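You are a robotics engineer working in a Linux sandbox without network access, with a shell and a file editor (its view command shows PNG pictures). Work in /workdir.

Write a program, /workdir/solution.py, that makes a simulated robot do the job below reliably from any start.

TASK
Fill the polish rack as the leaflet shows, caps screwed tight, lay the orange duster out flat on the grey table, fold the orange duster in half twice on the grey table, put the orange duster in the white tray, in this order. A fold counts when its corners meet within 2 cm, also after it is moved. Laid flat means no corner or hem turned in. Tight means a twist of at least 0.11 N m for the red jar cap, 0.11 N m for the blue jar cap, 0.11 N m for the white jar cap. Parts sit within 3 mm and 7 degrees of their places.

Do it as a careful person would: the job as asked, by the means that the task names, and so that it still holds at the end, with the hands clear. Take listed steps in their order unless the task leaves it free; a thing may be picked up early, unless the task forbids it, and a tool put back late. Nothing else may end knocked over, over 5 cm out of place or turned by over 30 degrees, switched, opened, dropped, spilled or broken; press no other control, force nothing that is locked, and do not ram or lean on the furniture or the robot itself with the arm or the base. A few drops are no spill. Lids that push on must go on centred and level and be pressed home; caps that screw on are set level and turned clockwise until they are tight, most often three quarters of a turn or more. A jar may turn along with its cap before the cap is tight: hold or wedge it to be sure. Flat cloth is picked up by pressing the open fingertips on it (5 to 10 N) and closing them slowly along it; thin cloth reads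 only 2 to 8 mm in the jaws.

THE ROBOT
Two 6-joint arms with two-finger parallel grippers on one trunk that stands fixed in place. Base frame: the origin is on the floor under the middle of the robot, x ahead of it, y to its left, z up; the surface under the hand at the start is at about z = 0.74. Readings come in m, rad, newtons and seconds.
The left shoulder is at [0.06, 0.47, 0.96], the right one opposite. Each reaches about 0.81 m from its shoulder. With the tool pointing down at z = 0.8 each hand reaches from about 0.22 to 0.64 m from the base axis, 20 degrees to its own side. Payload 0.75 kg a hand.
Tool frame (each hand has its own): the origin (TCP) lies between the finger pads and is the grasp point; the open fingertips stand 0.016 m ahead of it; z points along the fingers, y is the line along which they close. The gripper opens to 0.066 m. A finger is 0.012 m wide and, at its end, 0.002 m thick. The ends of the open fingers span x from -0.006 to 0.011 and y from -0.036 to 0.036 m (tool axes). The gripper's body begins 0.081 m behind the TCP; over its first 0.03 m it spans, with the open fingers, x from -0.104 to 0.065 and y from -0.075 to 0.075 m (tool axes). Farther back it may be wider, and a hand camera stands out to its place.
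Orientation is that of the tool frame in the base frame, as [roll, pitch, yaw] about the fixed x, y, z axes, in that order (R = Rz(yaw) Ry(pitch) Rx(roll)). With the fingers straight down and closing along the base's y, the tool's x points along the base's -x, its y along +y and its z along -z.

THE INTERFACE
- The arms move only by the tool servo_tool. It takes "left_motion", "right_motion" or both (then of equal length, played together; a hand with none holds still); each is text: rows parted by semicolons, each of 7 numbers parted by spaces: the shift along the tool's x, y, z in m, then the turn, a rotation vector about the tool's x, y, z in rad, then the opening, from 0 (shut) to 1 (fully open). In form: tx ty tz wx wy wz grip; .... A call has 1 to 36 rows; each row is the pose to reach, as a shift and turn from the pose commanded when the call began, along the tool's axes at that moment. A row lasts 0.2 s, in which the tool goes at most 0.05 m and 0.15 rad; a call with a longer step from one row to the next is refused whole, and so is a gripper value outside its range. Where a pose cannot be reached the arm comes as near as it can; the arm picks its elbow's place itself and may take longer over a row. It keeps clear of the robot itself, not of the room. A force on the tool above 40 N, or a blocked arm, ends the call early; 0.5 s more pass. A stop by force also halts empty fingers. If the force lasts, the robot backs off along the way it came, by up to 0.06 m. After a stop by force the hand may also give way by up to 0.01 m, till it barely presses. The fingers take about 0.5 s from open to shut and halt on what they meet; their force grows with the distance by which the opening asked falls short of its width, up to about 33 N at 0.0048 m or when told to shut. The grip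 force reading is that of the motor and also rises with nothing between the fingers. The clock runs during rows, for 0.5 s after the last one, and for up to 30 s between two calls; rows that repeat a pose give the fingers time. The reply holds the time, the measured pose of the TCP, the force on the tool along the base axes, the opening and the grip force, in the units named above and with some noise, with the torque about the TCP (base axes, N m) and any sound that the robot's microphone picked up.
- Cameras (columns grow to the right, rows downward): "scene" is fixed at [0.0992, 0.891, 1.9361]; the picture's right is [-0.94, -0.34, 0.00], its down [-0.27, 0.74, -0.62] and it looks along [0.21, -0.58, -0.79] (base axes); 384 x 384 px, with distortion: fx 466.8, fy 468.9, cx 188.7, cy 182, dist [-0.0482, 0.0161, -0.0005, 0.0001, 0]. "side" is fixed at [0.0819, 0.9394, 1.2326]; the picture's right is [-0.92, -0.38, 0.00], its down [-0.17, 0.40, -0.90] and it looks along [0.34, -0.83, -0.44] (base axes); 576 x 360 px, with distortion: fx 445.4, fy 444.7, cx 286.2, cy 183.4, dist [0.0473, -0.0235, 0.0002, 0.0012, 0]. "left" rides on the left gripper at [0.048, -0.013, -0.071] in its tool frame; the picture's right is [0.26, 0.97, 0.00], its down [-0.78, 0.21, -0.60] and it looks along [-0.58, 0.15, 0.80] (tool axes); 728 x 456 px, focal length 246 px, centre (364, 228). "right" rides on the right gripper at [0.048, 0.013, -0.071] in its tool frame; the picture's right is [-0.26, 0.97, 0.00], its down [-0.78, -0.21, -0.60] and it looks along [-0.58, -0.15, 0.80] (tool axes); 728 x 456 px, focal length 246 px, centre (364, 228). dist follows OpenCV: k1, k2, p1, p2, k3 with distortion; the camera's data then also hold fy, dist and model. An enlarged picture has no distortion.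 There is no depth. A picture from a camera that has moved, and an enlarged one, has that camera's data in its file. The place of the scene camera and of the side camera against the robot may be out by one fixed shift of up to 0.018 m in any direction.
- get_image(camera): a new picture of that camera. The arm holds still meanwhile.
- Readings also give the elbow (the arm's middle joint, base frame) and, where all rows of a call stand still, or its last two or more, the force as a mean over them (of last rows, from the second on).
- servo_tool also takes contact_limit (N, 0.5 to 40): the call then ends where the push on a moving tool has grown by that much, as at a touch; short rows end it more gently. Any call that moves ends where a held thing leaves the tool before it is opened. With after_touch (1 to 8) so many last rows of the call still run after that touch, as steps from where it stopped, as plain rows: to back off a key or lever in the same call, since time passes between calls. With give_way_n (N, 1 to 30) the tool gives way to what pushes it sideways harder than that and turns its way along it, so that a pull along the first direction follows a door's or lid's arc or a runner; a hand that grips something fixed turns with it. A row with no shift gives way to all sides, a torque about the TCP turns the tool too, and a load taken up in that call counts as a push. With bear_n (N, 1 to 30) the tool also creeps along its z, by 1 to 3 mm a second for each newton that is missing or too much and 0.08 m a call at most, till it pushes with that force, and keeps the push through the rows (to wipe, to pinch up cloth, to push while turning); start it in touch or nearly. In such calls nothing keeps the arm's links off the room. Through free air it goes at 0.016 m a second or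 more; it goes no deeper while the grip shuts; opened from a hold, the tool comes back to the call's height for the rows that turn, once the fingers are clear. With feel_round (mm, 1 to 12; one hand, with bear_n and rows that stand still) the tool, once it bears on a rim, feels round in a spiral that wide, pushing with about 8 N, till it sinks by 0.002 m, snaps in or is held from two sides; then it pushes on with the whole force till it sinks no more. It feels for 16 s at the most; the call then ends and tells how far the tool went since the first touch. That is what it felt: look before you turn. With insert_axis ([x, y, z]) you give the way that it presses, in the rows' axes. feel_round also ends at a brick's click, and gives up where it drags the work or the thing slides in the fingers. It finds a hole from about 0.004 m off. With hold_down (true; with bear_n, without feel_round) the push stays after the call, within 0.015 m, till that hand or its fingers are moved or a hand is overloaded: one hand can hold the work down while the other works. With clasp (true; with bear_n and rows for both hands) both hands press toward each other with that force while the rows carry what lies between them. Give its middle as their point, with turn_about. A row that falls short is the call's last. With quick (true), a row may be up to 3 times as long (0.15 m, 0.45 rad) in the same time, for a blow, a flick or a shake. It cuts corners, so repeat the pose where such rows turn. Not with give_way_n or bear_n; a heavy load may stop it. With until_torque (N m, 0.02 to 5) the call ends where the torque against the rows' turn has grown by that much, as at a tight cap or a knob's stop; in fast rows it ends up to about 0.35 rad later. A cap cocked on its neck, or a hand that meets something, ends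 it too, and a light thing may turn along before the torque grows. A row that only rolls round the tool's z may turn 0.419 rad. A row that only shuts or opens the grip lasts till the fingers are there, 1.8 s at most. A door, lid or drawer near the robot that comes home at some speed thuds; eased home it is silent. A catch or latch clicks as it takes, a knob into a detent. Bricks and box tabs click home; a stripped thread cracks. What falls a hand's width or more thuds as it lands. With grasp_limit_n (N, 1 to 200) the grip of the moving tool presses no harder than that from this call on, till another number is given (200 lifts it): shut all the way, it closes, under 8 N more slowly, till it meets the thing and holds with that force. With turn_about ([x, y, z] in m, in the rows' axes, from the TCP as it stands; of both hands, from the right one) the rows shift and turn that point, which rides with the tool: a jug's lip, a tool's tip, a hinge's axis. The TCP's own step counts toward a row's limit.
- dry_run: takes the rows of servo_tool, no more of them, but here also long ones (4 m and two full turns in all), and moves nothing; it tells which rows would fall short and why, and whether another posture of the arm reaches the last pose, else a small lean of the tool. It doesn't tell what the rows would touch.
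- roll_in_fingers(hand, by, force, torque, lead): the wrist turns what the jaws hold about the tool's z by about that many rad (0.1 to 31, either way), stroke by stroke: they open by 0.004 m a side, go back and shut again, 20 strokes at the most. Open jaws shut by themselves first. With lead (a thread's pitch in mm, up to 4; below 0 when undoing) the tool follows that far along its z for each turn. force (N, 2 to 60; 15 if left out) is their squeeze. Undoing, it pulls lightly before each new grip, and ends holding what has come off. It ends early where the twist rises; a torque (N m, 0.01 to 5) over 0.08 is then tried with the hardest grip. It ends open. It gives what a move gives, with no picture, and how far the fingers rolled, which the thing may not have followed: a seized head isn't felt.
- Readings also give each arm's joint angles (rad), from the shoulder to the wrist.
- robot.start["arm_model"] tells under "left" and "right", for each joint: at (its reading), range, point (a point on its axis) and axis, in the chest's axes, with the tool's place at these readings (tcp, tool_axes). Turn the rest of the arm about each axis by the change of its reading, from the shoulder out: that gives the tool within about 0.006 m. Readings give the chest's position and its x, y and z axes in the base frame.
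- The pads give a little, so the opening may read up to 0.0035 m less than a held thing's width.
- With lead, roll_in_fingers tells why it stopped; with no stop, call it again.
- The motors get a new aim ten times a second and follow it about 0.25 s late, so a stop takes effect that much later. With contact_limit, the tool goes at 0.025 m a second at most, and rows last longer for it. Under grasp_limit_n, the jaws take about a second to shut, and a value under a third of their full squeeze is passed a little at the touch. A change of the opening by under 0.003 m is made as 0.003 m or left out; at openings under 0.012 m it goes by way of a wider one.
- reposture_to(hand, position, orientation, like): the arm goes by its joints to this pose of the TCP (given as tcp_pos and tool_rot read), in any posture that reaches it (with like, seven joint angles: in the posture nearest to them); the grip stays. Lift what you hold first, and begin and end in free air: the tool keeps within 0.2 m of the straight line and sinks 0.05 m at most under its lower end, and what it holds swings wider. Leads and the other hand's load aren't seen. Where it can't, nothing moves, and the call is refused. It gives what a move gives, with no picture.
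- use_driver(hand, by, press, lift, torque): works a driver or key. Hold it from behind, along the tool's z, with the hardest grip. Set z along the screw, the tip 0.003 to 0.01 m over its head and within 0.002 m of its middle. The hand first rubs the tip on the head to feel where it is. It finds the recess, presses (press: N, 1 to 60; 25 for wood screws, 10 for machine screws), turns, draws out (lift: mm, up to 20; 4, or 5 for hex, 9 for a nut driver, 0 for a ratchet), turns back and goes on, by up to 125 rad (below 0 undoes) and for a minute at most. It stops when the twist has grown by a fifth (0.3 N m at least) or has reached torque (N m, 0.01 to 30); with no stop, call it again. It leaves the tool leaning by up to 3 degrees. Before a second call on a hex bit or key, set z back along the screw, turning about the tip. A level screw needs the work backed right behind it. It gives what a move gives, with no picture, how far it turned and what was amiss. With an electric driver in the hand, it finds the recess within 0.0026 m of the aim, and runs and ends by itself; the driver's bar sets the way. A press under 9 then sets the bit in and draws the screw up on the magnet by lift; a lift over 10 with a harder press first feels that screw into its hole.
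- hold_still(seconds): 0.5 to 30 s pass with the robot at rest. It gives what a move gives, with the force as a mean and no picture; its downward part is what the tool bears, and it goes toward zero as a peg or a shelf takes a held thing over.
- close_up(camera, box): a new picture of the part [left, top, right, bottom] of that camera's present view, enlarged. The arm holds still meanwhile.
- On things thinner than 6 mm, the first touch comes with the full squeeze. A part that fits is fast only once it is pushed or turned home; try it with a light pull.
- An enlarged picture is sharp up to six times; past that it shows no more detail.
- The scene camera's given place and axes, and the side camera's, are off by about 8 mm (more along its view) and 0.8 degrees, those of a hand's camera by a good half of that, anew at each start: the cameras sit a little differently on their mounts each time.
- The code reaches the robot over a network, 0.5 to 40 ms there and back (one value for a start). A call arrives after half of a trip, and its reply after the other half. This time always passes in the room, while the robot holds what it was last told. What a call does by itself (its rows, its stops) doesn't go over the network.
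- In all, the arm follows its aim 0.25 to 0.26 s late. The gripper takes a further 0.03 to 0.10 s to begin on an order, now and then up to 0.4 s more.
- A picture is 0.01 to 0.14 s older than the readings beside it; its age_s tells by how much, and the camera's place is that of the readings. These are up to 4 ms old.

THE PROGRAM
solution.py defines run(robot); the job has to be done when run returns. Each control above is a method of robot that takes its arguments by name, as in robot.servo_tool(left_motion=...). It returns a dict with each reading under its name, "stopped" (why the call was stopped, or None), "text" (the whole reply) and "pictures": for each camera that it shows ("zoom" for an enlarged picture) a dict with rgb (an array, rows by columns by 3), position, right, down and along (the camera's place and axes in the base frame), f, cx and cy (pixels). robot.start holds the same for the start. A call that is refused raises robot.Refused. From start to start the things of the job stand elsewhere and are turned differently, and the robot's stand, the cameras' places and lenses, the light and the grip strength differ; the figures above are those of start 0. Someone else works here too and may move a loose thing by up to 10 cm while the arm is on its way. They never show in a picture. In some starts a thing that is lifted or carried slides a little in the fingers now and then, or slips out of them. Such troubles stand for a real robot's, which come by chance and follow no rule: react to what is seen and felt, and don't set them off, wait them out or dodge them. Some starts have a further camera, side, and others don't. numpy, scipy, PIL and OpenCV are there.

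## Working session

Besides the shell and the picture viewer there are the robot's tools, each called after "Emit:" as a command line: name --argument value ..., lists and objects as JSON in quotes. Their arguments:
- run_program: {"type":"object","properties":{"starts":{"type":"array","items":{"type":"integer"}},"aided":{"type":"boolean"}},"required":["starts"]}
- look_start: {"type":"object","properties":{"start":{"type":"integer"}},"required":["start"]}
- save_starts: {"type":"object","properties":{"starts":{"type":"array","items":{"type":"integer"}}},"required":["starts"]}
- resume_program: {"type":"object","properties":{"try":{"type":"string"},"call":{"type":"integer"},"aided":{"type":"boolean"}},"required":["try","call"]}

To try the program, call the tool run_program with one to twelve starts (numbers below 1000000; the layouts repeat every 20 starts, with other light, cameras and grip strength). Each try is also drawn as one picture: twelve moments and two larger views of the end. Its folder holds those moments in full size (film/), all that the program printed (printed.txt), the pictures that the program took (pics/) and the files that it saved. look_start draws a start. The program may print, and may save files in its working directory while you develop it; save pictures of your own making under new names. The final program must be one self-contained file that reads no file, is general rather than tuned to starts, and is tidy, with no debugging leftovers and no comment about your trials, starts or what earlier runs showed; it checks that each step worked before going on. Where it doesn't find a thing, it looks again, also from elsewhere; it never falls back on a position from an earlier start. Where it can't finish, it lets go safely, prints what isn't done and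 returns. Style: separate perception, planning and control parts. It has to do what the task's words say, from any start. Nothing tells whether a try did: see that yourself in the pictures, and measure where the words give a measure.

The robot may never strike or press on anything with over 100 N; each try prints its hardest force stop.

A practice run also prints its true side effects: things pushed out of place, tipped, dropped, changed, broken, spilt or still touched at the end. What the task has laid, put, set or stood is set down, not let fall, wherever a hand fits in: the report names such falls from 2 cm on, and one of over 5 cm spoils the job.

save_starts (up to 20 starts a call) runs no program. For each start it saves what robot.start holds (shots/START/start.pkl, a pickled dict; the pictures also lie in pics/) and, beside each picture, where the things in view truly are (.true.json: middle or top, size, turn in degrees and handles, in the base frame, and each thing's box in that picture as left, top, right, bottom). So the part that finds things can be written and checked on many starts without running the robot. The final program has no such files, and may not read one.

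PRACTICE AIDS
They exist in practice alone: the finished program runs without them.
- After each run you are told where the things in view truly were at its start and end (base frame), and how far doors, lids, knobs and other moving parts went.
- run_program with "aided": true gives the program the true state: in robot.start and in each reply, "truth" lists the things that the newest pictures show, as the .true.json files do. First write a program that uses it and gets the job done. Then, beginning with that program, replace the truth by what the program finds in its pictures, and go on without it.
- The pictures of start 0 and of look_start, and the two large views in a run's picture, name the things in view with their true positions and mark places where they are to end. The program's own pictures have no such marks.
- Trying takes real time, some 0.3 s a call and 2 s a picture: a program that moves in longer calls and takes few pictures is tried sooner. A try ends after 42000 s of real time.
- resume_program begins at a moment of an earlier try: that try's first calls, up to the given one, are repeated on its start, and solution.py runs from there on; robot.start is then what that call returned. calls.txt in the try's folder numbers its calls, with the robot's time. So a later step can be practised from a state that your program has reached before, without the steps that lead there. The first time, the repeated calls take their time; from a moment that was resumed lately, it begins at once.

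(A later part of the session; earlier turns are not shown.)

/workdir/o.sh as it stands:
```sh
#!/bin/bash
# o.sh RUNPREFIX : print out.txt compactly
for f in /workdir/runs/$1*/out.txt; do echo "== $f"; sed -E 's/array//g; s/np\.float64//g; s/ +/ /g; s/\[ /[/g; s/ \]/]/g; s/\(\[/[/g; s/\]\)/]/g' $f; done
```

Emit:
run_program --starts '[302,303,305,306,310,311]' --aided true

```text
start 302: the program ran to its end; ended at 411 s after 219 calls; force stops 0; side effects: none; picture: runs/041_start302/film.png
truly, at the start (base frame, m): coarse compound jar middle [0.485, 0.348, 0.773], turned -90.0 degrees; fine compound jar middle [0.485, 0.286, 0.773], turned -90.0 degrees; finish compound jar middle [0.445, 0.443, 0.773], turned -45.0 degrees; rough sanding block middle [0.45, 0.193, 0.774], turned -90.0 degrees; smooth sanding block middle [0.45, 0.239, 0.774], turned -90.0 degrees; red jar cap middle [0.415, 0.286, 0.753], turned 90.0 degrees; blue jar cap middle [0.362, 0.444, 0.751], turned -52.0 degrees; white jar cap middle [0.415, 0.348, 0.753], turned 90.0 degrees; orange duster middle [0.409, -0.369, 0.764], its own corners [[0.42, -0.349, 0.747], [0.489, -0.419, 0.75], [0.453, -0.327, 0.789], [0.303, -0.271, 0.782]], 31% lying open; grey table top [0.648, -0.005, 0.74], turned -90.0 degrees; linen tray top [0.695, -0.39, 0.744], turned -89.0 degrees; hard rubber board middle [0.51, 0.305, 0.743], turned -90.0 degrees; blue dish middle [0.437, -0.372, 0.755], turned -82.0 degrees; beech polish rack middle [0.58, 0.305, 0.759], turned -90.0 degrees
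truly, at the end (base frame, m): coarse compound jar middle [0.576, 0.401, 0.786], turned -90.0 degrees; fine compound jar middle [0.485, 0.286, 0.773], turned -90.0 degrees; finish compound jar middle [0.445, 0.443, 0.773], turned -45.0 degrees; rough sanding block middle [0.45, 0.193, 0.774], turned -90.0 degrees; smooth sanding block middle [0.45, 0.239, 0.774], turned -90.0 degrees; red jar cap middle [0.415, 0.286, 0.753], turned 90.0 degrees; blue jar cap middle [0.362, 0.444, 0.751], turned -51.0 degrees; white jar cap middle [0.415, 0.348, 0.753], turned 90.0 degrees; orange duster middle [0.409, -0.369, 0.764], its own corners [[0.42, -0.349, 0.747], [0.489, -0.419, 0.75], [0.453, -0.327, 0.789], [0.303, -0.271, 0.782]], 31% lying open; grey table top [0.648, -0.005, 0.74], turned -90.0 degrees; linen tray top [0.695, -0.39, 0.744], turned -89.0 degrees; beech polish rack middle [0.581, 0.305, 0.759], turned -90.0 degrees; hard rubber board middle [0.51, 0.305, 0.743], turned -90.0 degrees; blue dish middle [0.437, -0.372, 0.755], turned -82.0 degrees

start 303: the program ran to its end; ended at 688 s after 414 calls; force stops 0; side effects: none; picture: runs/041_start303/film.png
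truly, at the start (base frame, m): coarse compound jar middle [0.485, 0.348, 0.773], turned -90.0 degrees; fine compound jar middle [0.485, 0.286, 0.773], turned -90.0 degrees; finish compound jar middle [0.487, 0.426, 0.773], turned 33.0 degrees; rough sanding block middle [0.45, 0.193, 0.774], turned -90.0 degrees; smooth sanding block middle [0.45, 0.239, 0.774], turned -90.0 degrees; red jar cap middle [0.415, 0.286, 0.753], turned 90.0 degrees; blue jar cap middle [0.396, 0.398, 0.753], turned -22.0 degrees; white jar cap middle [0.415, 0.348, 0.753], turned 90.0 degrees; orange duster middle [0.421, -0.36, 0.764], its own corners [[0.435, -0.341, 0.747], [0.493, -0.422, 0.75], [0.471, -0.326, 0.789], [0.331, -0.247, 0.782]], 32% lying open; grey table top [0.648, -0.005, 0.74], turned -90.0 degrees; linen tray top [0.684, -0.386, 0.744], turned -90.0 degrees; hard rubber board middle [0.51, 0.305, 0.743], turned -90.0 degrees; blue dish middle [0.448, -0.367, 0.755], turned -91.0 degrees; beech polish rack middle [0.58, 0.305, 0.759], turned -90.0 degrees
truly, at the end (base frame, m): coarse compound jar middle [0.587, 0.401, 0.783], turned -93.0 degrees; fine compound jar middle [0.586, 0.341, 0.783], turned -93.0 degrees; finish compound jar middle [0.58, 0.28, 0.784], turned -2.0 degrees; rough sanding block middle [0.451, 0.193, 0.774], turned -90.0 degrees; smooth sanding block middle [0.453, 0.239, 0.774], turned -90.0 degrees; red jar cap middle [0.587, 0.401, 0.806], turned -80.0 degrees; blue jar cap middle [0.586, 0.341, 0.806], turned -176.0 degrees; white jar cap middle [0.699, 0.283, 0.747], turned -92.0 degrees; orange duster middle [0.421, -0.36, 0.764], its own corners [[0.435, -0.341, 0.747], [0.493, -0.422, 0.75], [0.471, -0.326, 0.789], [0.331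, -0.247, 0.782]], 32% lying open; grey table top [0.648, -0.005, 0.74], turned -90.0 degrees; linen tray top [0.684, -0.386, 0.744], turned -90.0 degrees; beech polish rack middle [0.581, 0.305, 0.759], turned -91.0 degrees; hard rubber board middle [0.511, 0.305, 0.743], turned -90.0 degrees; blue dish middle [0.448, -0.367, 0.755], turned -91.0 degrees

start 305: the program ran to its end; ended at 627 s after 405 calls; force stops 0; side effects: none; picture: runs/041_start305/film.png
truly, at the start (base frame, m): coarse compound jar middle [0.438, 0.432, 0.773], turned 67.0 degrees; fine compound jar middle [0.435, 0.336, 0.773], turned -90.0 degrees; finish compound jar middle [0.441, 0.516, 0.77], turned -77.0 degrees; rough sanding block middle [0.4, 0.243, 0.774], turned -90.0 degrees; smooth sanding block middle [0.4, 0.289, 0.774], turned -90.0 degrees; red jar cap middle [0.365, 0.336, 0.753], turned 90.0 degrees; blue jar cap middle [0.338, 0.488, 0.753], turned 113.0 degrees; white jar cap middle [0.365, 0.398, 0.753], turned 90.0 degrees; orange duster middle [0.355, -0.295, 0.764], its own corners [[0.369, -0.277, 0.747], [0.425, -0.359, 0.75], [0.406, -0.262, 0.789], [0.268, -0.18, 0.782]], 32% lying open; grey table top [0.598, 0.045, 0.74], turned -90.0 degrees; linen tray top [0.649, -0.316, 0.744], turned -75.0 degrees; hard rubber board middle [0.46, 0.355, 0.743], turned -90.0 degrees; beech polish rack middle [0.53, 0.355, 0.759], turned -90.0 degrees; blue dish middle [0.382, -0.302, 0.755], turned -93.0 degrees
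truly, at the end (base frame, m): coarse compound jar middle [0.54, 0.467, 0.783], turned 76.0 degrees; fine compound jar middle [0.525, 0.409, 0.783], turned -16.0 degrees; finish compound jar middle [0.51, 0.35, 0.783], turned -104.0 degrees; rough sanding block middle [0.401, 0.244, 0.774], turned -90.0 degrees; smooth sanding block middle [0.402, 0.29, 0.774], turned -91.0 degrees; red jar cap middle [0.54, 0.467, 0.806], turned -88.0 degrees; blue jar cap middle [0.525, 0.409, 0.806], turned -92.0 degrees; white jar cap middle [0.367, 0.399, 0.753], turned 90.0 degrees; orange duster middle [0.355, -0.295, 0.764], its own corners [[0.369, -0.277, 0.747], [0.425, -0.359, 0.75], [0.406, -0.262, 0.789], [0.268, -0.18, 0.782]], 32% lying open; grey table top [0.598, 0.045, 0.74], turned -90.0 degrees; linen tray top [0.649, -0.316, 0.744], turned -75.0 degrees; beech polish rack middle [0.512, 0.375, 0.759], turned -104.0 degrees; hard rubber board middle [0.462, 0.356, 0.743], turned -90.0 degrees; blue dish middle [0.382, -0.302, 0.755], turned -93.0 degrees

start 306: the program ran to its end; ended at 381 s after 258 calls; force stops 0; side effects: none; picture: runs/041_start306/film.png
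truly, at the start (base frame, m): coarse compound jar middle [0.472, 0.376, 0.773], turned 147.0 degrees; fine compound jar middle [0.485, 0.286, 0.773], turned -90.0 degrees; finish compound jar middle [0.472, 0.439, 0.773], turned 147.0 degrees; rough sanding block middle [0.45, 0.193, 0.774], turned -90.0 degrees; smooth sanding block middle [0.45, 0.239, 0.774], turned -90.0 degrees; red jar cap middle [0.415, 0.286, 0.753], turned 90.0 degrees; blue jar cap middle [0.367, 0.413, 0.752], turned 105.0 degrees; white jar cap middle [0.415, 0.348, 0.753], turned 90.0 degrees; orange duster middle [0.406, -0.215, 0.764], its own corners [[0.421, -0.197, 0.747], [0.477, -0.278, 0.75], [0.457, -0.182, 0.789], [0.319, -0.1, 0.782]], 32% lying open; grey table top [0.648, -0.005, 0.74], turned -90.0 degrees; linen tray top [0.699, -0.365, 0.744], turned -104.0 degrees; blue dish middle [0.434, -0.222, 0.755], turned -92.0 degrees
truly, at the end (base frame, m): coarse compound jar middle [0.585, 0.401, 0.783], turned 178.0 degrees; fine compound jar middle [0.585, 0.341, 0.783], turned 2.0 degrees; finish compound jar middle [0.585, 0.281, 0.783], turned -180.0 degrees; rough sanding block middle [0.45, 0.193, 0.774], turned -90.0 degrees; smooth sanding block middle [0.45, 0.239, 0.774], turned -90.0 degrees; red jar cap middle [0.585, 0.401, 0.806], turned -75.0 degrees; blue jar cap middle [0.367, 0.413, 0.751], turned 105.0 degrees; white jar cap middle [0.415, 0.348, 0.753], turned 90.0 degrees; orange duster middle [0.406, -0.215, 0.764], its own corners [[0.421, -0.197, 0.747], [0.477, -0.278, 0.75], [0.457, -0.182, 0.789], [0.319, -0.1, 0.782]], 32% lying open; grey table top [0.648, -0.005, 0.74], turned -90.0 degrees; linen tray top [0.699, -0.365, 0.744], turned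 -104.0 degrees; beech polish rack middle [0.58, 0.305, 0.759], turned -90.0 degrees; hard rubber board middle [0.51, 0.305, 0.743], turned -90.0 degrees

start 310: the program ran to its end; ended at 496 s after 321 calls; force stops 0; side effects: none; picture: runs/041_start310/film.png
truly, at the start (base frame, m): coarse compound jar middle [0.435, 0.398, 0.773], turned -90.0 degrees; fine compound jar middle [0.435, 0.336, 0.773], turned -90.0 degrees; finish compound jar middle [0.435, 0.46, 0.773], turned -90.0 degrees; rough sanding block middle [0.4, 0.243, 0.774], turned -90.0 degrees; smooth sanding block middle [0.4, 0.289, 0.774], turned -90.0 degrees; red jar cap middle [0.365, 0.336, 0.753], turned 90.0 degrees; blue jar cap middle [0.366, 0.486, 0.753], turned 161.0 degrees; white jar cap middle [0.365, 0.398, 0.753], turned 90.0 degrees; orange duster middle [0.376, -0.31, 0.764], its own corners [[0.391, -0.293, 0.747], [0.445, -0.376, 0.75], [0.428, -0.279, 0.789], [0.291, -0.194, 0.782]], 32% lying open; grey table top [0.598, 0.045, 0.74], turned -90.0 degrees; linen tray top [0.659, -0.329, 0.744], turned -84.0 degrees; hard rubber board middle [0.46, 0.355, 0.743], turned -90.0 degrees; beech polish rack middle [0.53, 0.355, 0.759], turned -90.0 degrees; blue dish middle [0.403, -0.318, 0.755], turned -94.0 degrees
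truly, at the end (base frame, m): coarse compound jar middle [0.576, 0.542, 0.757], turned 105.0 degrees; fine compound jar middle [0.532, 0.409, 0.783], turned -26.0 degrees; finish compound jar middle [0.507, 0.355, 0.783], turned -116.0 degrees; rough sanding block middle [0.402, 0.244, 0.774], turned -90.0 degrees; smooth sanding block middle [0.397, 0.29, 0.774], turned -91.0 degrees; red jar cap middle [0.598, 0.548, 0.757], turned 105.0 degrees; blue jar cap middle [0.367, 0.486, 0.753], turned 161.0 degrees; white jar cap middle [0.365, 0.398, 0.753], turned 90.0 degrees; orange duster middle [0.376, -0.31, 0.764], its own corners [[0.391, -0.293, 0.747], [0.445, -0.376, 0.75], [0.428, -0.279, 0.789], [0.291, -0.194, 0.782]], 32% lying open; grey table top [0.598, 0.045, 0.74], turned -90.0 degrees; linen tray top [0.659, -0.329, 0.744], turned -84.0 degrees; beech polish rack middle [0.512, 0.379, 0.759], turned -115.0 degrees; hard rubber board middle [0.462, 0.356, 0.743], turned -90.0 degrees; blue dish middle [0.403, -0.318, 0.755], turned -94.0 degrees; polish leaflet middle [0.825, 0.045, 0.873], turned -90.0 degrees

start 311: the program ran to its end; ended at 532 s after 387 calls; force stops 0; side effects: none; picture: runs/041_start311/film.png
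truly, at the start (base frame, m): coarse compound jar middle [0.485, 0.348, 0.773], turned -90.0 degrees; fine compound jar middle [0.485, 0.286, 0.773], turned -90.0 degrees; finish compound jar middle [0.356, 0.437, 0.77], turned 83.0 degrees; rough sanding block middle [0.45, 0.193, 0.774], turned -90.0 degrees; smooth sanding block middle [0.45, 0.239, 0.774], turned -90.0 degrees; red jar cap middle [0.415, 0.286, 0.753], turned 90.0 degrees; blue jar cap middle [0.415, 0.41, 0.753], turned 90.0 degrees; white jar cap middle [0.415, 0.348, 0.753], turned 90.0 degrees; orange duster middle [0.405, -0.29, 0.764], its own corners [[0.419, -0.271, 0.747], [0.478, -0.351, 0.75], [0.455, -0.255, 0.789], [0.313, -0.179, 0.782]], 32% lying open; grey table top [0.648, -0.005, 0.74], turned -90.0 degrees; linen tray top [0.695, -0.361, 0.744], turned -99.0 degrees; blue dish middle [0.433, -0.297, 0.755], turned -90.0 degrees
truly, at the end (base frame, m): coarse compound jar middle [0.586, 0.401, 0.783], turned -93.0 degrees; fine compound jar middle [0.585, 0.341, 0.783], turned 2.0 degrees; finish compound jar middle [0.585, 0.281, 0.783], turned 92.0 degrees; rough sanding block middle [0.45, 0.193, 0.774], turned -90.0 degrees; smooth sanding block middle [0.452, 0.239, 0.774], turned -91.0 degrees; red jar cap middle [0.586, 0.401, 0.806], turned -78.0 degrees; blue jar cap middle [0.409, 0.415, 0.753], turned 78.0 degrees; white jar cap middle [0.415, 0.348, 0.753], turned 90.0 degrees; orange duster middle [0.405, -0.29, 0.764], its own corners [[0.419, -0.271, 0.747], [0.478, -0.351, 0.75], [0.455, -0.255, 0.789], [0.313, -0.179, 0.782]], 32% lying open; grey table top [0.648, -0.005, 0.74], turned -90.0 degrees; linen tray top [0.695, -0.361, 0.744], turned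 -99.0 degrees; beech polish rack middle [0.581, 0.305, 0.759], turned -90.0 degrees; hard rubber board middle [0.51, 0.305, 0.743], turned -90.0 degrees; blue dish middle [0.433, -0.297, 0.755], turned -90.0 degrees
```

```bash
cd /workdir && ./o.sh 041 | cut -c1-200 | grep "==\|EXC\|PRINT\|Setback\|checkpoint rack\|call " | grep -v "feel_round\|until_torque\|checkpoint left" | sed "s/'//g; s/, {}//"
```

```text
== /workdir/runs/041_start302/out.txt
[153 232s/296] survey Setback the coarse jar was not found
[153 232s/296] PRINT Trying again, as the coarse jar was not found.
[181 312s/389] survey Setback the coarse jar was not found
[181 312s/389] PRINT Trying again, as the coarse jar was not found.
[209 390s/481] survey Setback the coarse jar was not found
[209 390s/481] PRINT Trying again, as the coarse jar was not found.
[219 411s/496] EXC Setback(the coarse jar would not go into its place) [(main, 1478), (put_in, 1395)]
== /workdir/runs/041_start303/out.txt
[264 378s/460] PRINT Trying again, as the white cap is not on its jar.
[297 443s/526] choose_grip Setback there is no way to take the white cap
[297 443s/526] PRINT Trying again, as there is no way to take the white cap.
[320 489s/573] choose_grip Setback there is no way to take the white cap
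[320 489s/573] PRINT Trying again, as there is no way to take the white cap.
[350 558s/644] survey Setback the white cap was not found
[350 558s/644] PRINT Trying again, as the white cap was not found.
[381 626s/711] survey Setback the white cap was not found
[381 626s/711] PRINT Trying again, as the white cap was not found.
[405 674s/760] choose_grip Setback there is no way to take the white cap
[405 674s/760] PRINT Trying again, as there is no way to take the white cap.
[414 688s/772] EXC Setback(the white cap would not go into its place) [(main, 1478), (put_in, 1395)]
== /workdir/runs/041_start305/out.txt
[269 384s/475] choose_grip Setback there is no way to take the blue cap
[269 384s/475] PRINT Trying again, as there is no way to take the blue cap.
[298 434s/531] PRINT Trying again, as the blue cap is not on its jar.
[330 496s/602] survey Setback the blue cap was not found
[330 496s/602] PRINT Trying again, as the blue cap was not found.
[401 618s/735] survey Setback the blue cap was not found
[401 618s/735] PRINT Trying again, as the blue cap was not found.
[405 626s/742] EXC Setback(the blue cap would not go into its place) [(main, 1478), (put_in, 1395)]
== /workdir/runs/041_start306/out.txt
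[176 257s/311] choose_grip Setback there is no way to take the blue cap
[176 257s/311] PRINT Trying again, as there is no way to take the blue cap.
[192 277s/337] choose_grip Setback there is no way to take the blue cap
[192 277s/337] PRINT Trying again, as there is no way to take the blue cap.
[208 302s/367] choose_grip Setback there is no way to take the blue cap
[208 302s/367] PRINT Trying again, as there is no way to take the blue cap.
[222 325s/394] choose_grip Setback there is no way to take the blue cap
[222 325s/394] PRINT Trying again, as there is no way to take the blue cap.
[236 347s/421] choose_grip Setback there is no way to take the blue cap
[236 347s/421] PRINT Trying again, as there is no way to take the blue cap.
[250 369s/447] choose_grip Setback there is no way to take the blue cap
[250 369s/447] PRINT Trying again, as there is no way to take the blue cap.
[258 381s/457] EXC Setback(the blue cap would not go into its place) [(main, 1478), (put_in, 1395)]
== /workdir/runs/041_start310/out.txt
[177 247s/312] call servo_tool {} stopped in row 1 (left hand): the held thing left the tool; the commanded pose is now the measured one []
[190 270s/339] PRINT Trying again, as the red cap is not on its jar.
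[221 338s/418] survey Setback the red cap was not found
[221 338s/418] PRINT Trying again, as the red cap was not found.
[235 363s/440] PRINT Trying again, as the red cap is not on its jar.
[273 419s/508] PRINT Trying again, as the red cap is not on its jar.
[293 457s/550] PRINT Trying again, as the left hand cannot reach [0.6 0.5 0.8].
[311 487s/581] PRINT Trying again, as the left hand cannot reach [0.6 0.5 0.8].
[321 495s/590] EXC Setback(the red cap would not go into its place) [(main, 1478), (put_in, 1395)]
== /workdir/runs/041_start311/out.txt
[180 245s/292] creep Setback the left hand cannot reach [0.4 0.4 0.8]
[180 245s/292] PRINT Trying again, as the left hand cannot reach [0.4 0.4 0.8].
[214 291s/340] PRINT Trying again, as the rack is not where it was.
[252 344s/398] PRINT Trying again, as the rack is not where it was.
[293 402s/462] PRINT Trying again, as the rack is not where it was.
[333 459s/520] PRINT Trying again, as the rack is not where it was.
[372 513s/574] PRINT Trying again, as the rack is not where it was.
[387 532s/593] EXC Setback(the blue cap would not go into its place) [(main, 1478), (put_in, 1395)]
```

```bash
cd /workdir && wc -l src/*.py exp/*.py dev/*.py && cat src/a_geometry.py src/b_control.py
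```

```text
   124 src/a_geometry.py
   252 src/b_control.py
   233 src/c_views.py
    96 src/d_rack.py
   147 src/e_parts.py
    63 src/g_cloth.py
    75 src/h_plan.py
   109 src/i_grips.py
    56 src/j_job.py
   241 src/k_rack_job.py
    92 exp/cl.py
    64 exp/cl2.py
   100 exp/cl3.py
    20 exp/e1.py
    11 exp/e2.py
    16 exp/e3.py
    22 exp/e4.py
    35 exp/e5.py
    16 exp/e6.py
    14 exp/e7.py
     6 exp/r1.py
    19 exp/r2.py
    26 exp/rk.py
    11 exp/x1.py
    17 exp/x2.py
     8 exp/x3.py
    18 exp/x4.py
    29 exp/x5.py
    18 exp/x6.py
    25 exp/x7.py
   127 dev/base.py
    43 dev/c1.py
    19 dev/c2.py
    41 dev/c3.py
    37 dev/c4.py
    11 dev/c5.py
    35 dev/c6.py
    18 dev/c7.py
    14 dev/ds.py
     6 dev/ed.py
    75 dev/harness.py
    21 dev/hx.py
     9 dev/mont.py
    16 dev/montage.py
    13 dev/sh.py
     7 dev/show.py
    20 dev/t1.py
     8 dev/t2.py
     6 dev/t3.py
     9 dev/t4.py
    23 dev/t5.py
    34 dev/t6.py
    14 dev/t7.py
    35 dev/t8.py
    19 dev/t9.py
     6 dev/truth.py
  2629 total
"""Fill the polish rack, then spread, fold and put away the duster.

The file has five parts: geometry, control, perception, planning and the job itself.
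Lengths are in metres and angles in radians. Poses are 4 x 4 matrices in the base frame.
"""
import itertools
from dataclasses import dataclass

import cv2
import numpy as np
from scipy.optimize import least_squares
from scipy.spatial.transform import Rotation

# ======================================================================================
# Geometry
# ======================================================================================

X, Y, Z = np.eye(3)
TABLE = 0.74
MAT = TABLE + 0.006
FINGERTIP = 0.016
FULL_OPENING = 0.066


class Setback(Exception):
    """A step did not work out."""


def rot(vector):
    return cv2.Rodrigues(np.asarray(vector, float))[0]


def rotvec(matrix):
    return Rotation.from_matrix(matrix).as_rotvec()


def pose(rotation=np.eye(3), position=(0, 0, 0)):
    frame = np.eye(4)
    frame[:3, :3], frame[:3, 3] = rotation, position
    return frame


def nudge(twist):
    """The pose given by three shifts and a rotation vector."""
    return pose(rot(twist[3:6]), twist[:3])


def inv(frame):
    return pose(frame[:3, :3].T, -frame[:3, :3].T @ frame[:3, 3])


def apply(frame, points):
    return np.asarray(points, float) @ frame[:3, :3].T + frame[:3, 3]


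def shifted(frame, shift):
    return pose(frame[:3, :3], frame[:3, 3] + shift)


def norm(vectors):
    return np.linalg.norm(vectors, axis=-1)


def unit(vectors):
    return vectors / np.maximum(norm(vectors), 1e-12)[..., None]


def wrap(angle, period=2 * np.pi):
    return (angle + period / 2) % period - period / 2


def angle_between(a, b):
    return np.arccos(np.clip(unit(a) @ unit(b), -1, 1))


def turning(a, b):
    """The least rotation that takes the direction a to the direction b."""
    return rot(unit(np.cross(a, b)) * angle_between(a, b))


def bearing(vector):
    return np.arctan2(vector[1], vector[0])


def heading(angle):
    return np.array([np.cos(angle), np.sin(angle), 0.0])


def at_height(point, z):
    return np.array([point[0], point[1], z])


def downward(yaw=0.0, lean=0.0, toward=None):
    """Fingers down and turned by yaw, then leaned so that they point to the bearing `toward`."""
    toward = yaw if toward is None else toward
    return rot(lean * heading(toward - np.pi / 2)) @ rot(yaw * Z) @ np.diag([-1.0, 1.0, -1.0])


def rectangle(x, y, length, width, z):
    return np.array([[x + a * length / 2, y + b * width / 2, z] for a, b in ((-1, -1), (1, -1), (1, 1), (-1, 1))])


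def ring(radius, z):
    return np.array([radius * heading(angle) + z * Z for angle in np.linspace(0, 2 * np.pi, 40, endpoint=False)])


def rounded_box(length, width, height, radius):
    """Points on a box with rounded edges that stands on the origin."""
    octant = unit(np.array(list(itertools.product(range(3), repeat=3))[1:], float))
    corner = np.array([length, width, height]) / 2 - radius + radius * octant
    return np.vstack([corner * signs for signs in itertools.product((-1, 1), repeat=3)]) + height / 2 * Z


def along_outline(corners, spacing):
    """Evenly spread points on a closed polygon, and the polygon's direction at each."""
    sides = np.roll(corners, -1, axis=0) - corners
    ends = np.cumsum(norm(sides))
    count = max(4, round(ends[-1] / spacing))
    way = (np.arange(count) + 0.5) * ends[-1] / count
    side = np.searchsorted(ends, way)
    directions = unit(sides[side])
    return corners[side] + sides[side] - directions * (ends[side] - way)[:, None], directions


# ======================================================================================
# Control
# ======================================================================================

JOINTS = [0, 1, 3, 4, 5, 6]
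FRICTION = np.array([2.0, 15.0, 6.5, 1.5, 3.0, 2.0]) / 1000
ROW_SECONDS = 0.2
MOST_ROWS = 27


class Arm:
    """One arm's kinematics, its calibration and its latest readings."""

    def __init__(self, side, start):
        model = start["arm_model"][side]
        points = np.array(model["point"])[JOINTS] + start["chest position"]
        self.side = side
        self.sense = np.sign(model["axis"][0][2])
        self.shoulder = points[1]
        self.upper = norm(points[2] - points[1])
        self.fore = norm(points[4] - points[2])
        self.hand = norm(np.add(model["tcp"], start["chest position"]) - points[4])
        self.crook = angle_between(points[2] - points[1], Z) * np.sign(points[2][0] - points[1][0]) - model["at"][1]
        self.low, self.high = np.array(model["range"])[JOINTS].T + [[0.04], [-0.04]]
        self.low[2], self.low[4] = self.crook + 0.3, 0.15
        self.errors = np.zeros(15)
        self.lag, self.friction = np.zeros(6), FRICTION
        self.read(start)
        self.grip = min(1.0, self.opening / FULL_OPENING)
        self.mount = inv(self.reported) @ camera_pose(start["pictures"][side])

    def read(self, reply):
        turn = Rotation.from_euler("xyz", reply[self.side + "_tool_rot"]).as_matrix()
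        self.reported = pose(turn, reply[self.side + "_tcp_pos"])
        self.joints = self.inverse(self.reported)
        self.opening = reply[self.side + "_opening"]
        self.force = np.array(reply[self.side + "_ft_force"])
        self.twist = reply[self.side + "_moment"][2]

    def forward(self, q):
        waist = rot(self.sense * q[0] * Z)
        elbow = self.shoulder + waist @ rot((q[1] + self.crook) * Y) @ Z * self.upper
        forearm = waist @ rot((q[1] + q[2]) * Y)
        tool = forearm @ rot(self.sense * q[3] * Z) @ rot(q[4] * Y) @ rot(self.sense * q[5] * Z)
        return pose(tool, elbow + forearm[:, 2] * self.fore + tool[:, 2] * self.hand)

    def inverse(self, frame):
        wrist = frame[:3, 3] - self.hand * frame[:3, 2] - self.shoulder
        cosine = (wrist @ wrist - self.upper ** 2 - self.fore ** 2) / (2 * self.upper * self.fore)
        bend = np.arccos(np.clip(cosine, -1, 1))
        rise = angle_between(wrist, Z) - np.arctan2(self.fore * np.sin(bend), self.upper + self.fore * np.cos(bend))
        rest = (rot(bearing(wrist) * Z) @ rot((rise + bend) * Y)).T @ frame[:3, :3]
        return np.array([self.sense * bearing(wrist), rise - self.crook, bend + self.crook,
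                         self.sense * bearing(rest[:, 2]), angle_between(rest[:, 2], Z),
                         self.sense * np.arctan2(rest[2, 1], -rest[2, 0])])

    def true_tool(self, joints, errors):
        """The errors are six joint offsets, a shift of the whole arm and a twist of the camera's mount."""
        return shifted(self.forward(joints + errors[:6]), errors[6:9])

    def true_mount(self, errors):
        return nudge(errors[9:]) @ self.mount

    @property
    def tool(self):
        return self.true_tool(self.joints, self.errors)

    def solve(self, frame):
        """The joint readings at which the tool truly has this pose."""
        return self.inverse(shifted(frame, -self.errors[6:9])) - self.errors[:6]

    def reaches(self, frame, margin=0.05):
        joints = self.solve(frame)
        return bool(np.all(joints > self.low + margin) and np.all(joints < self.high - margin)
                    and abs(joints[3]) < 1.7)

    def bearing_to(self, point):
        return bearing(np.asarray(point)[:2] - self.shoulder[:2])

    def route(self, frames, count):
        """Joint readings for `count` even steps along straight lines through the frames."""
        frames = [self.tool, *frames]
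        rolls = [self.solve(frame)[5] for frame in frames]
        route = []
        for progress in np.linspace(0, len(frames) - 1, count + 1)[1:]:
            k = min(int(progress), len(frames) - 2)
            a, b, share = frames[k], frames[k + 1], progress - k
            turn = rot(rotvec(turning(a[:3, 2], b[:3, 2])) * share) @ a[:3, :3]
            joints = self.solve(pose(turn, a[:3, 3] + share * (b[:3, 3] - a[:3, 3])))
            joints[5] = rolls[k] + share * (rolls[k + 1] - rolls[k])
            route.append(np.clip(joints, self.low, self.high))
        return np.array(route)

    def rows_for_one_call(self, route):
        turns = [norm(rotvec(self.reported[:3, :3].T @ self.forward(joints)[:3, :3])) for joints in route[:MOST_ROWS]]
        return max(1, int(np.sum(np.maximum.accumulate(turns) < 2.0)))

    def lead(self, route):
        """How far each command has to run ahead of the route to overcome the joints' friction."""
        resting = np.abs(route - self.joints).max(axis=0) < 0.0003
        lag, leads = np.where(resting, np.clip(self.lag, -self.friction / 2, self.friction / 2), self.lag), []
        for step in np.diff(np.vstack([self.joints, route]), axis=0):
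            lag = np.clip(lag + step * self.friction / 0.0008, -self.friction, self.friction)
            leads.append(lag)
        return np.array(leads)

    def note_arrival(self, start, goal, lead):
        """Keeps track of the lag, and learns the friction from short moves in which a joint turned back."""
        lag, short = goal + lead - self.joints, np.abs(goal - start).max() < 0.12
        if short:
            turned_back = self.lag * lead < -0.3 * self.friction ** 2
            overshoot = (self.joints - goal) * np.sign(lead)
            self.friction = np.clip(self.friction - 0.2 * overshoot * turned_back, 0.001, 2 * FRICTION + 0.003)
        expected = np.clip(np.where(np.abs(self.joints - start) > 0.003, np.sign(lead), lag), -self.friction, self.friction)
        self.lag = expected + 0.25 * short * (lag - expected)

    def aimed(self, point, target, way):
        """The pose that has a point of the tool at the target, after a shift along the way and a swing across it.

        The swing is left to the wrist, which has less friction than the shoulder and the elbow.
        """
        joints = self.solve(shifted(self.tool, (target - apply(self.tool, point)) @ way * way))
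        bend = joints[2] - self.joints[2]
        if abs(bend) < 0.014:
            joints += bend * np.array([0, 0.5, -1, 0, 0.5, 0])
        frame = self.true_tool(joints, self.errors)
        here, wrist = apply(frame, [point, -self.hand * Z])
        swing = turning(here - wrist, target - wrist)
        return pose(swing, wrist - swing @ wrist) @ frame


class Body:
    """Both arms: turns poses into the robot's calls and keeps the readings up to date."""

    def __init__(self, robot):
        self.robot = robot
        self.left, self.right = self.arms = [Arm(side, robot.start) for side in ("left", "right")]

    def call(self, control, **arguments):
        try:
            reply = getattr(self.robot, control)(**arguments)
        except self.robot.Refused as refusal:
            raise Setback(f"{control} was refused: {refusal}") from refusal
        if "left_tcp_pos" in reply:
            for arm in self.arms:
                arm.read(reply)
        return reply

    def servo(self, rows, **options):
        """Plays rows of seven numbers, given for each arm; steps that are too long are halved."""
        tables = np.array([[[0, 0, 0, 0, 0, 0, arm.grip], *table] for arm, table in rows.items()])
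        while True:
            steps = np.diff(tables, axis=1)
            long = np.flatnonzero(np.any((norm(steps[..., :3]) > 0.049) | (norm(steps[..., 3:6]) > 0.147), axis=0))
            if not len(long):
                break
            tables = np.insert(tables, long + 1, tables[:, long] + steps[:, long] / 2, axis=1)
        motions = {arm.side + "_motion": "; ".join(" ".join(f"{value:.5f}" for value in row) for row in table[1:])
                   for arm, table in zip(rows, tables)}
        reply = self.call("servo_tool", **motions, **options)
        for arm, table in zip(rows, tables):
            arm.grip = table[-1, 6]
        return reply

    def play(self, routes, grip=None, rest=0, pressing=False, **options):
        """Follows joint routes; returns why the robot stopped early, if it did."""
        while len(next(iter(routes.values()))):
            count = min(arm.rows_for_one_call(route) for arm, route in routes.items())
            rows, moves = {}, {}
            for arm, route in routes.items():
                leads = arm.lead(route[:count])
                origin = inv(arm.forward(arm.joints + arm.lag))
                steps = [origin @ arm.forward(joints) for joints in route[:count] + leads]
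                steps += steps[-1:] * (rest if count == len(route) else 0)
                rows[arm] = [[*step[:3, 3], *rotvec(step[:3, :3]), arm.grip if grip is None else grip] for step in steps]
                moves[arm] = arm.joints, route[count - 1], leads[-1]
            stopped = self.servo(rows, **options)["stopped"]
            for arm, (start, goal, lead) in moves.items():
                if stopped:
                    arm.lag = np.zeros(6)
                elif pressing:
                    arm.lag = goal + lead - arm.joints
                else:
                    arm.note_arrival(start, goal, lead)
            if stopped:
                return stopped
            routes = {arm: route[count:] for arm, route in routes.items()}
        return None

    def follow(self, paths, speed=0.19, turn_rate=0.6, **options):
        """Takes each arm through its list of poses, all arms in step."""
        count = 1
        for arm, frames in paths.items():
            if not all(arm.reaches(frame, margin=-0.02) for frame in frames):
                raise Setback(f"the {arm.side} hand cannot reach {np.round(frames[-1][:3, 3], 3)}")
            tools = [arm.forward(joints) for joints in [arm.joints, *arm.route(frames, 6 * len(frames))]]
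            for a, b in zip(tools, tools[1:]):
                seconds = max(norm(b[:3, 3] - a[:3, 3]) / speed, norm(rotvec(a[:3, :3].T @ b[:3, :3])) / turn_rate)
                count = max(count, int(np.ceil(6 * seconds / ROW_SECONDS)))
        count *= len(frames)
        return self.play({arm: arm.route(frames, count) for arm, frames in paths.items()}, **options)

    def move(self, goals, **options):
        return self.follow({arm: [frame] for arm, frame in goals.items()}, **options)

    def line_up(self, arm, point, target, way, within=0.0008):
        """Brings a point of the tool onto the line that runs along the way through the target."""
        for _ in range(4):
            miss = target - apply(arm.tool, point)
            across = miss - miss @ way * way
            if norm(across) < within:
                return
            self.move({arm: arm.aimed(point, target - miss + across, way)}, rest=1)

    def creep(self, arm, point, target, way, gaps):
        """Takes a point of the tool along the way to a target, pausing at the gaps; returns how far it fell short."""
        for gap in gaps:
            if (target - apply(arm.tool, point)) @ way > gap + 0.001:
                self.move({arm: arm.aimed(point, target - gap * way, way)}, speed=0.03, rest=1)
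            if (target - apply(arm.tool, point)) @ way > gap + 0.007:
                break
        return (target - apply(arm.tool, point)) @ way

    def feel_in(self, arm):
        """Presses straight down and feels round until the held thing sinks into the hole under it."""
        axis = [float(value) for value in -arm.reported[2, :3]]
        self.servo({arm: [[0, 0, 0, 0, 0, 0, arm.grip]] * 3}, bear_n=6, feel_round=3, insert_axis=axis)
        arm.lag = np.zeros(6)

    def roll(self, arm, angle, lead=0.0, **options):
        """Rolls the tool clockwise, advancing by `lead` for each radian; returns whether the robot stopped it."""
        angles = np.linspace(0, angle, int(abs(angle) / 0.14) + 2)[1:]
        stopped = self.servo({arm: [[0, 0, lead * turn, 0, 0, turn, arm.grip] for turn in angles]}, **options)["stopped"]
        if stopped:
            arm.lag = np.zeros(6)
        return bool(stopped)

    def set_grip(self, arms, opening, rows=2, **options):
        """Moves only the fingers, to an opening in metres."""
        grip = float(np.clip(opening / FULL_OPENING, 0, 1))
        return self.servo({arm: [[0, 0, 0, 0, 0, 0, grip]] * rows for arm in arms}, **options)

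    def look(self, arm, points=None, margin=0.02):
        """A picture from the hand's camera, enlarged round the points if any are given."""
        if points is None:
            picture = self.call("get_image", camera=arm.side)["pictures"][arm.side]
        else:
            box = zoom_box(arm.tool @ arm.true_mount(arm.errors), points, margin)
            picture = self.call("close_up", camera=arm.side, box=box)["pictures"]["zoom"]
        return View(picture, arm)
```

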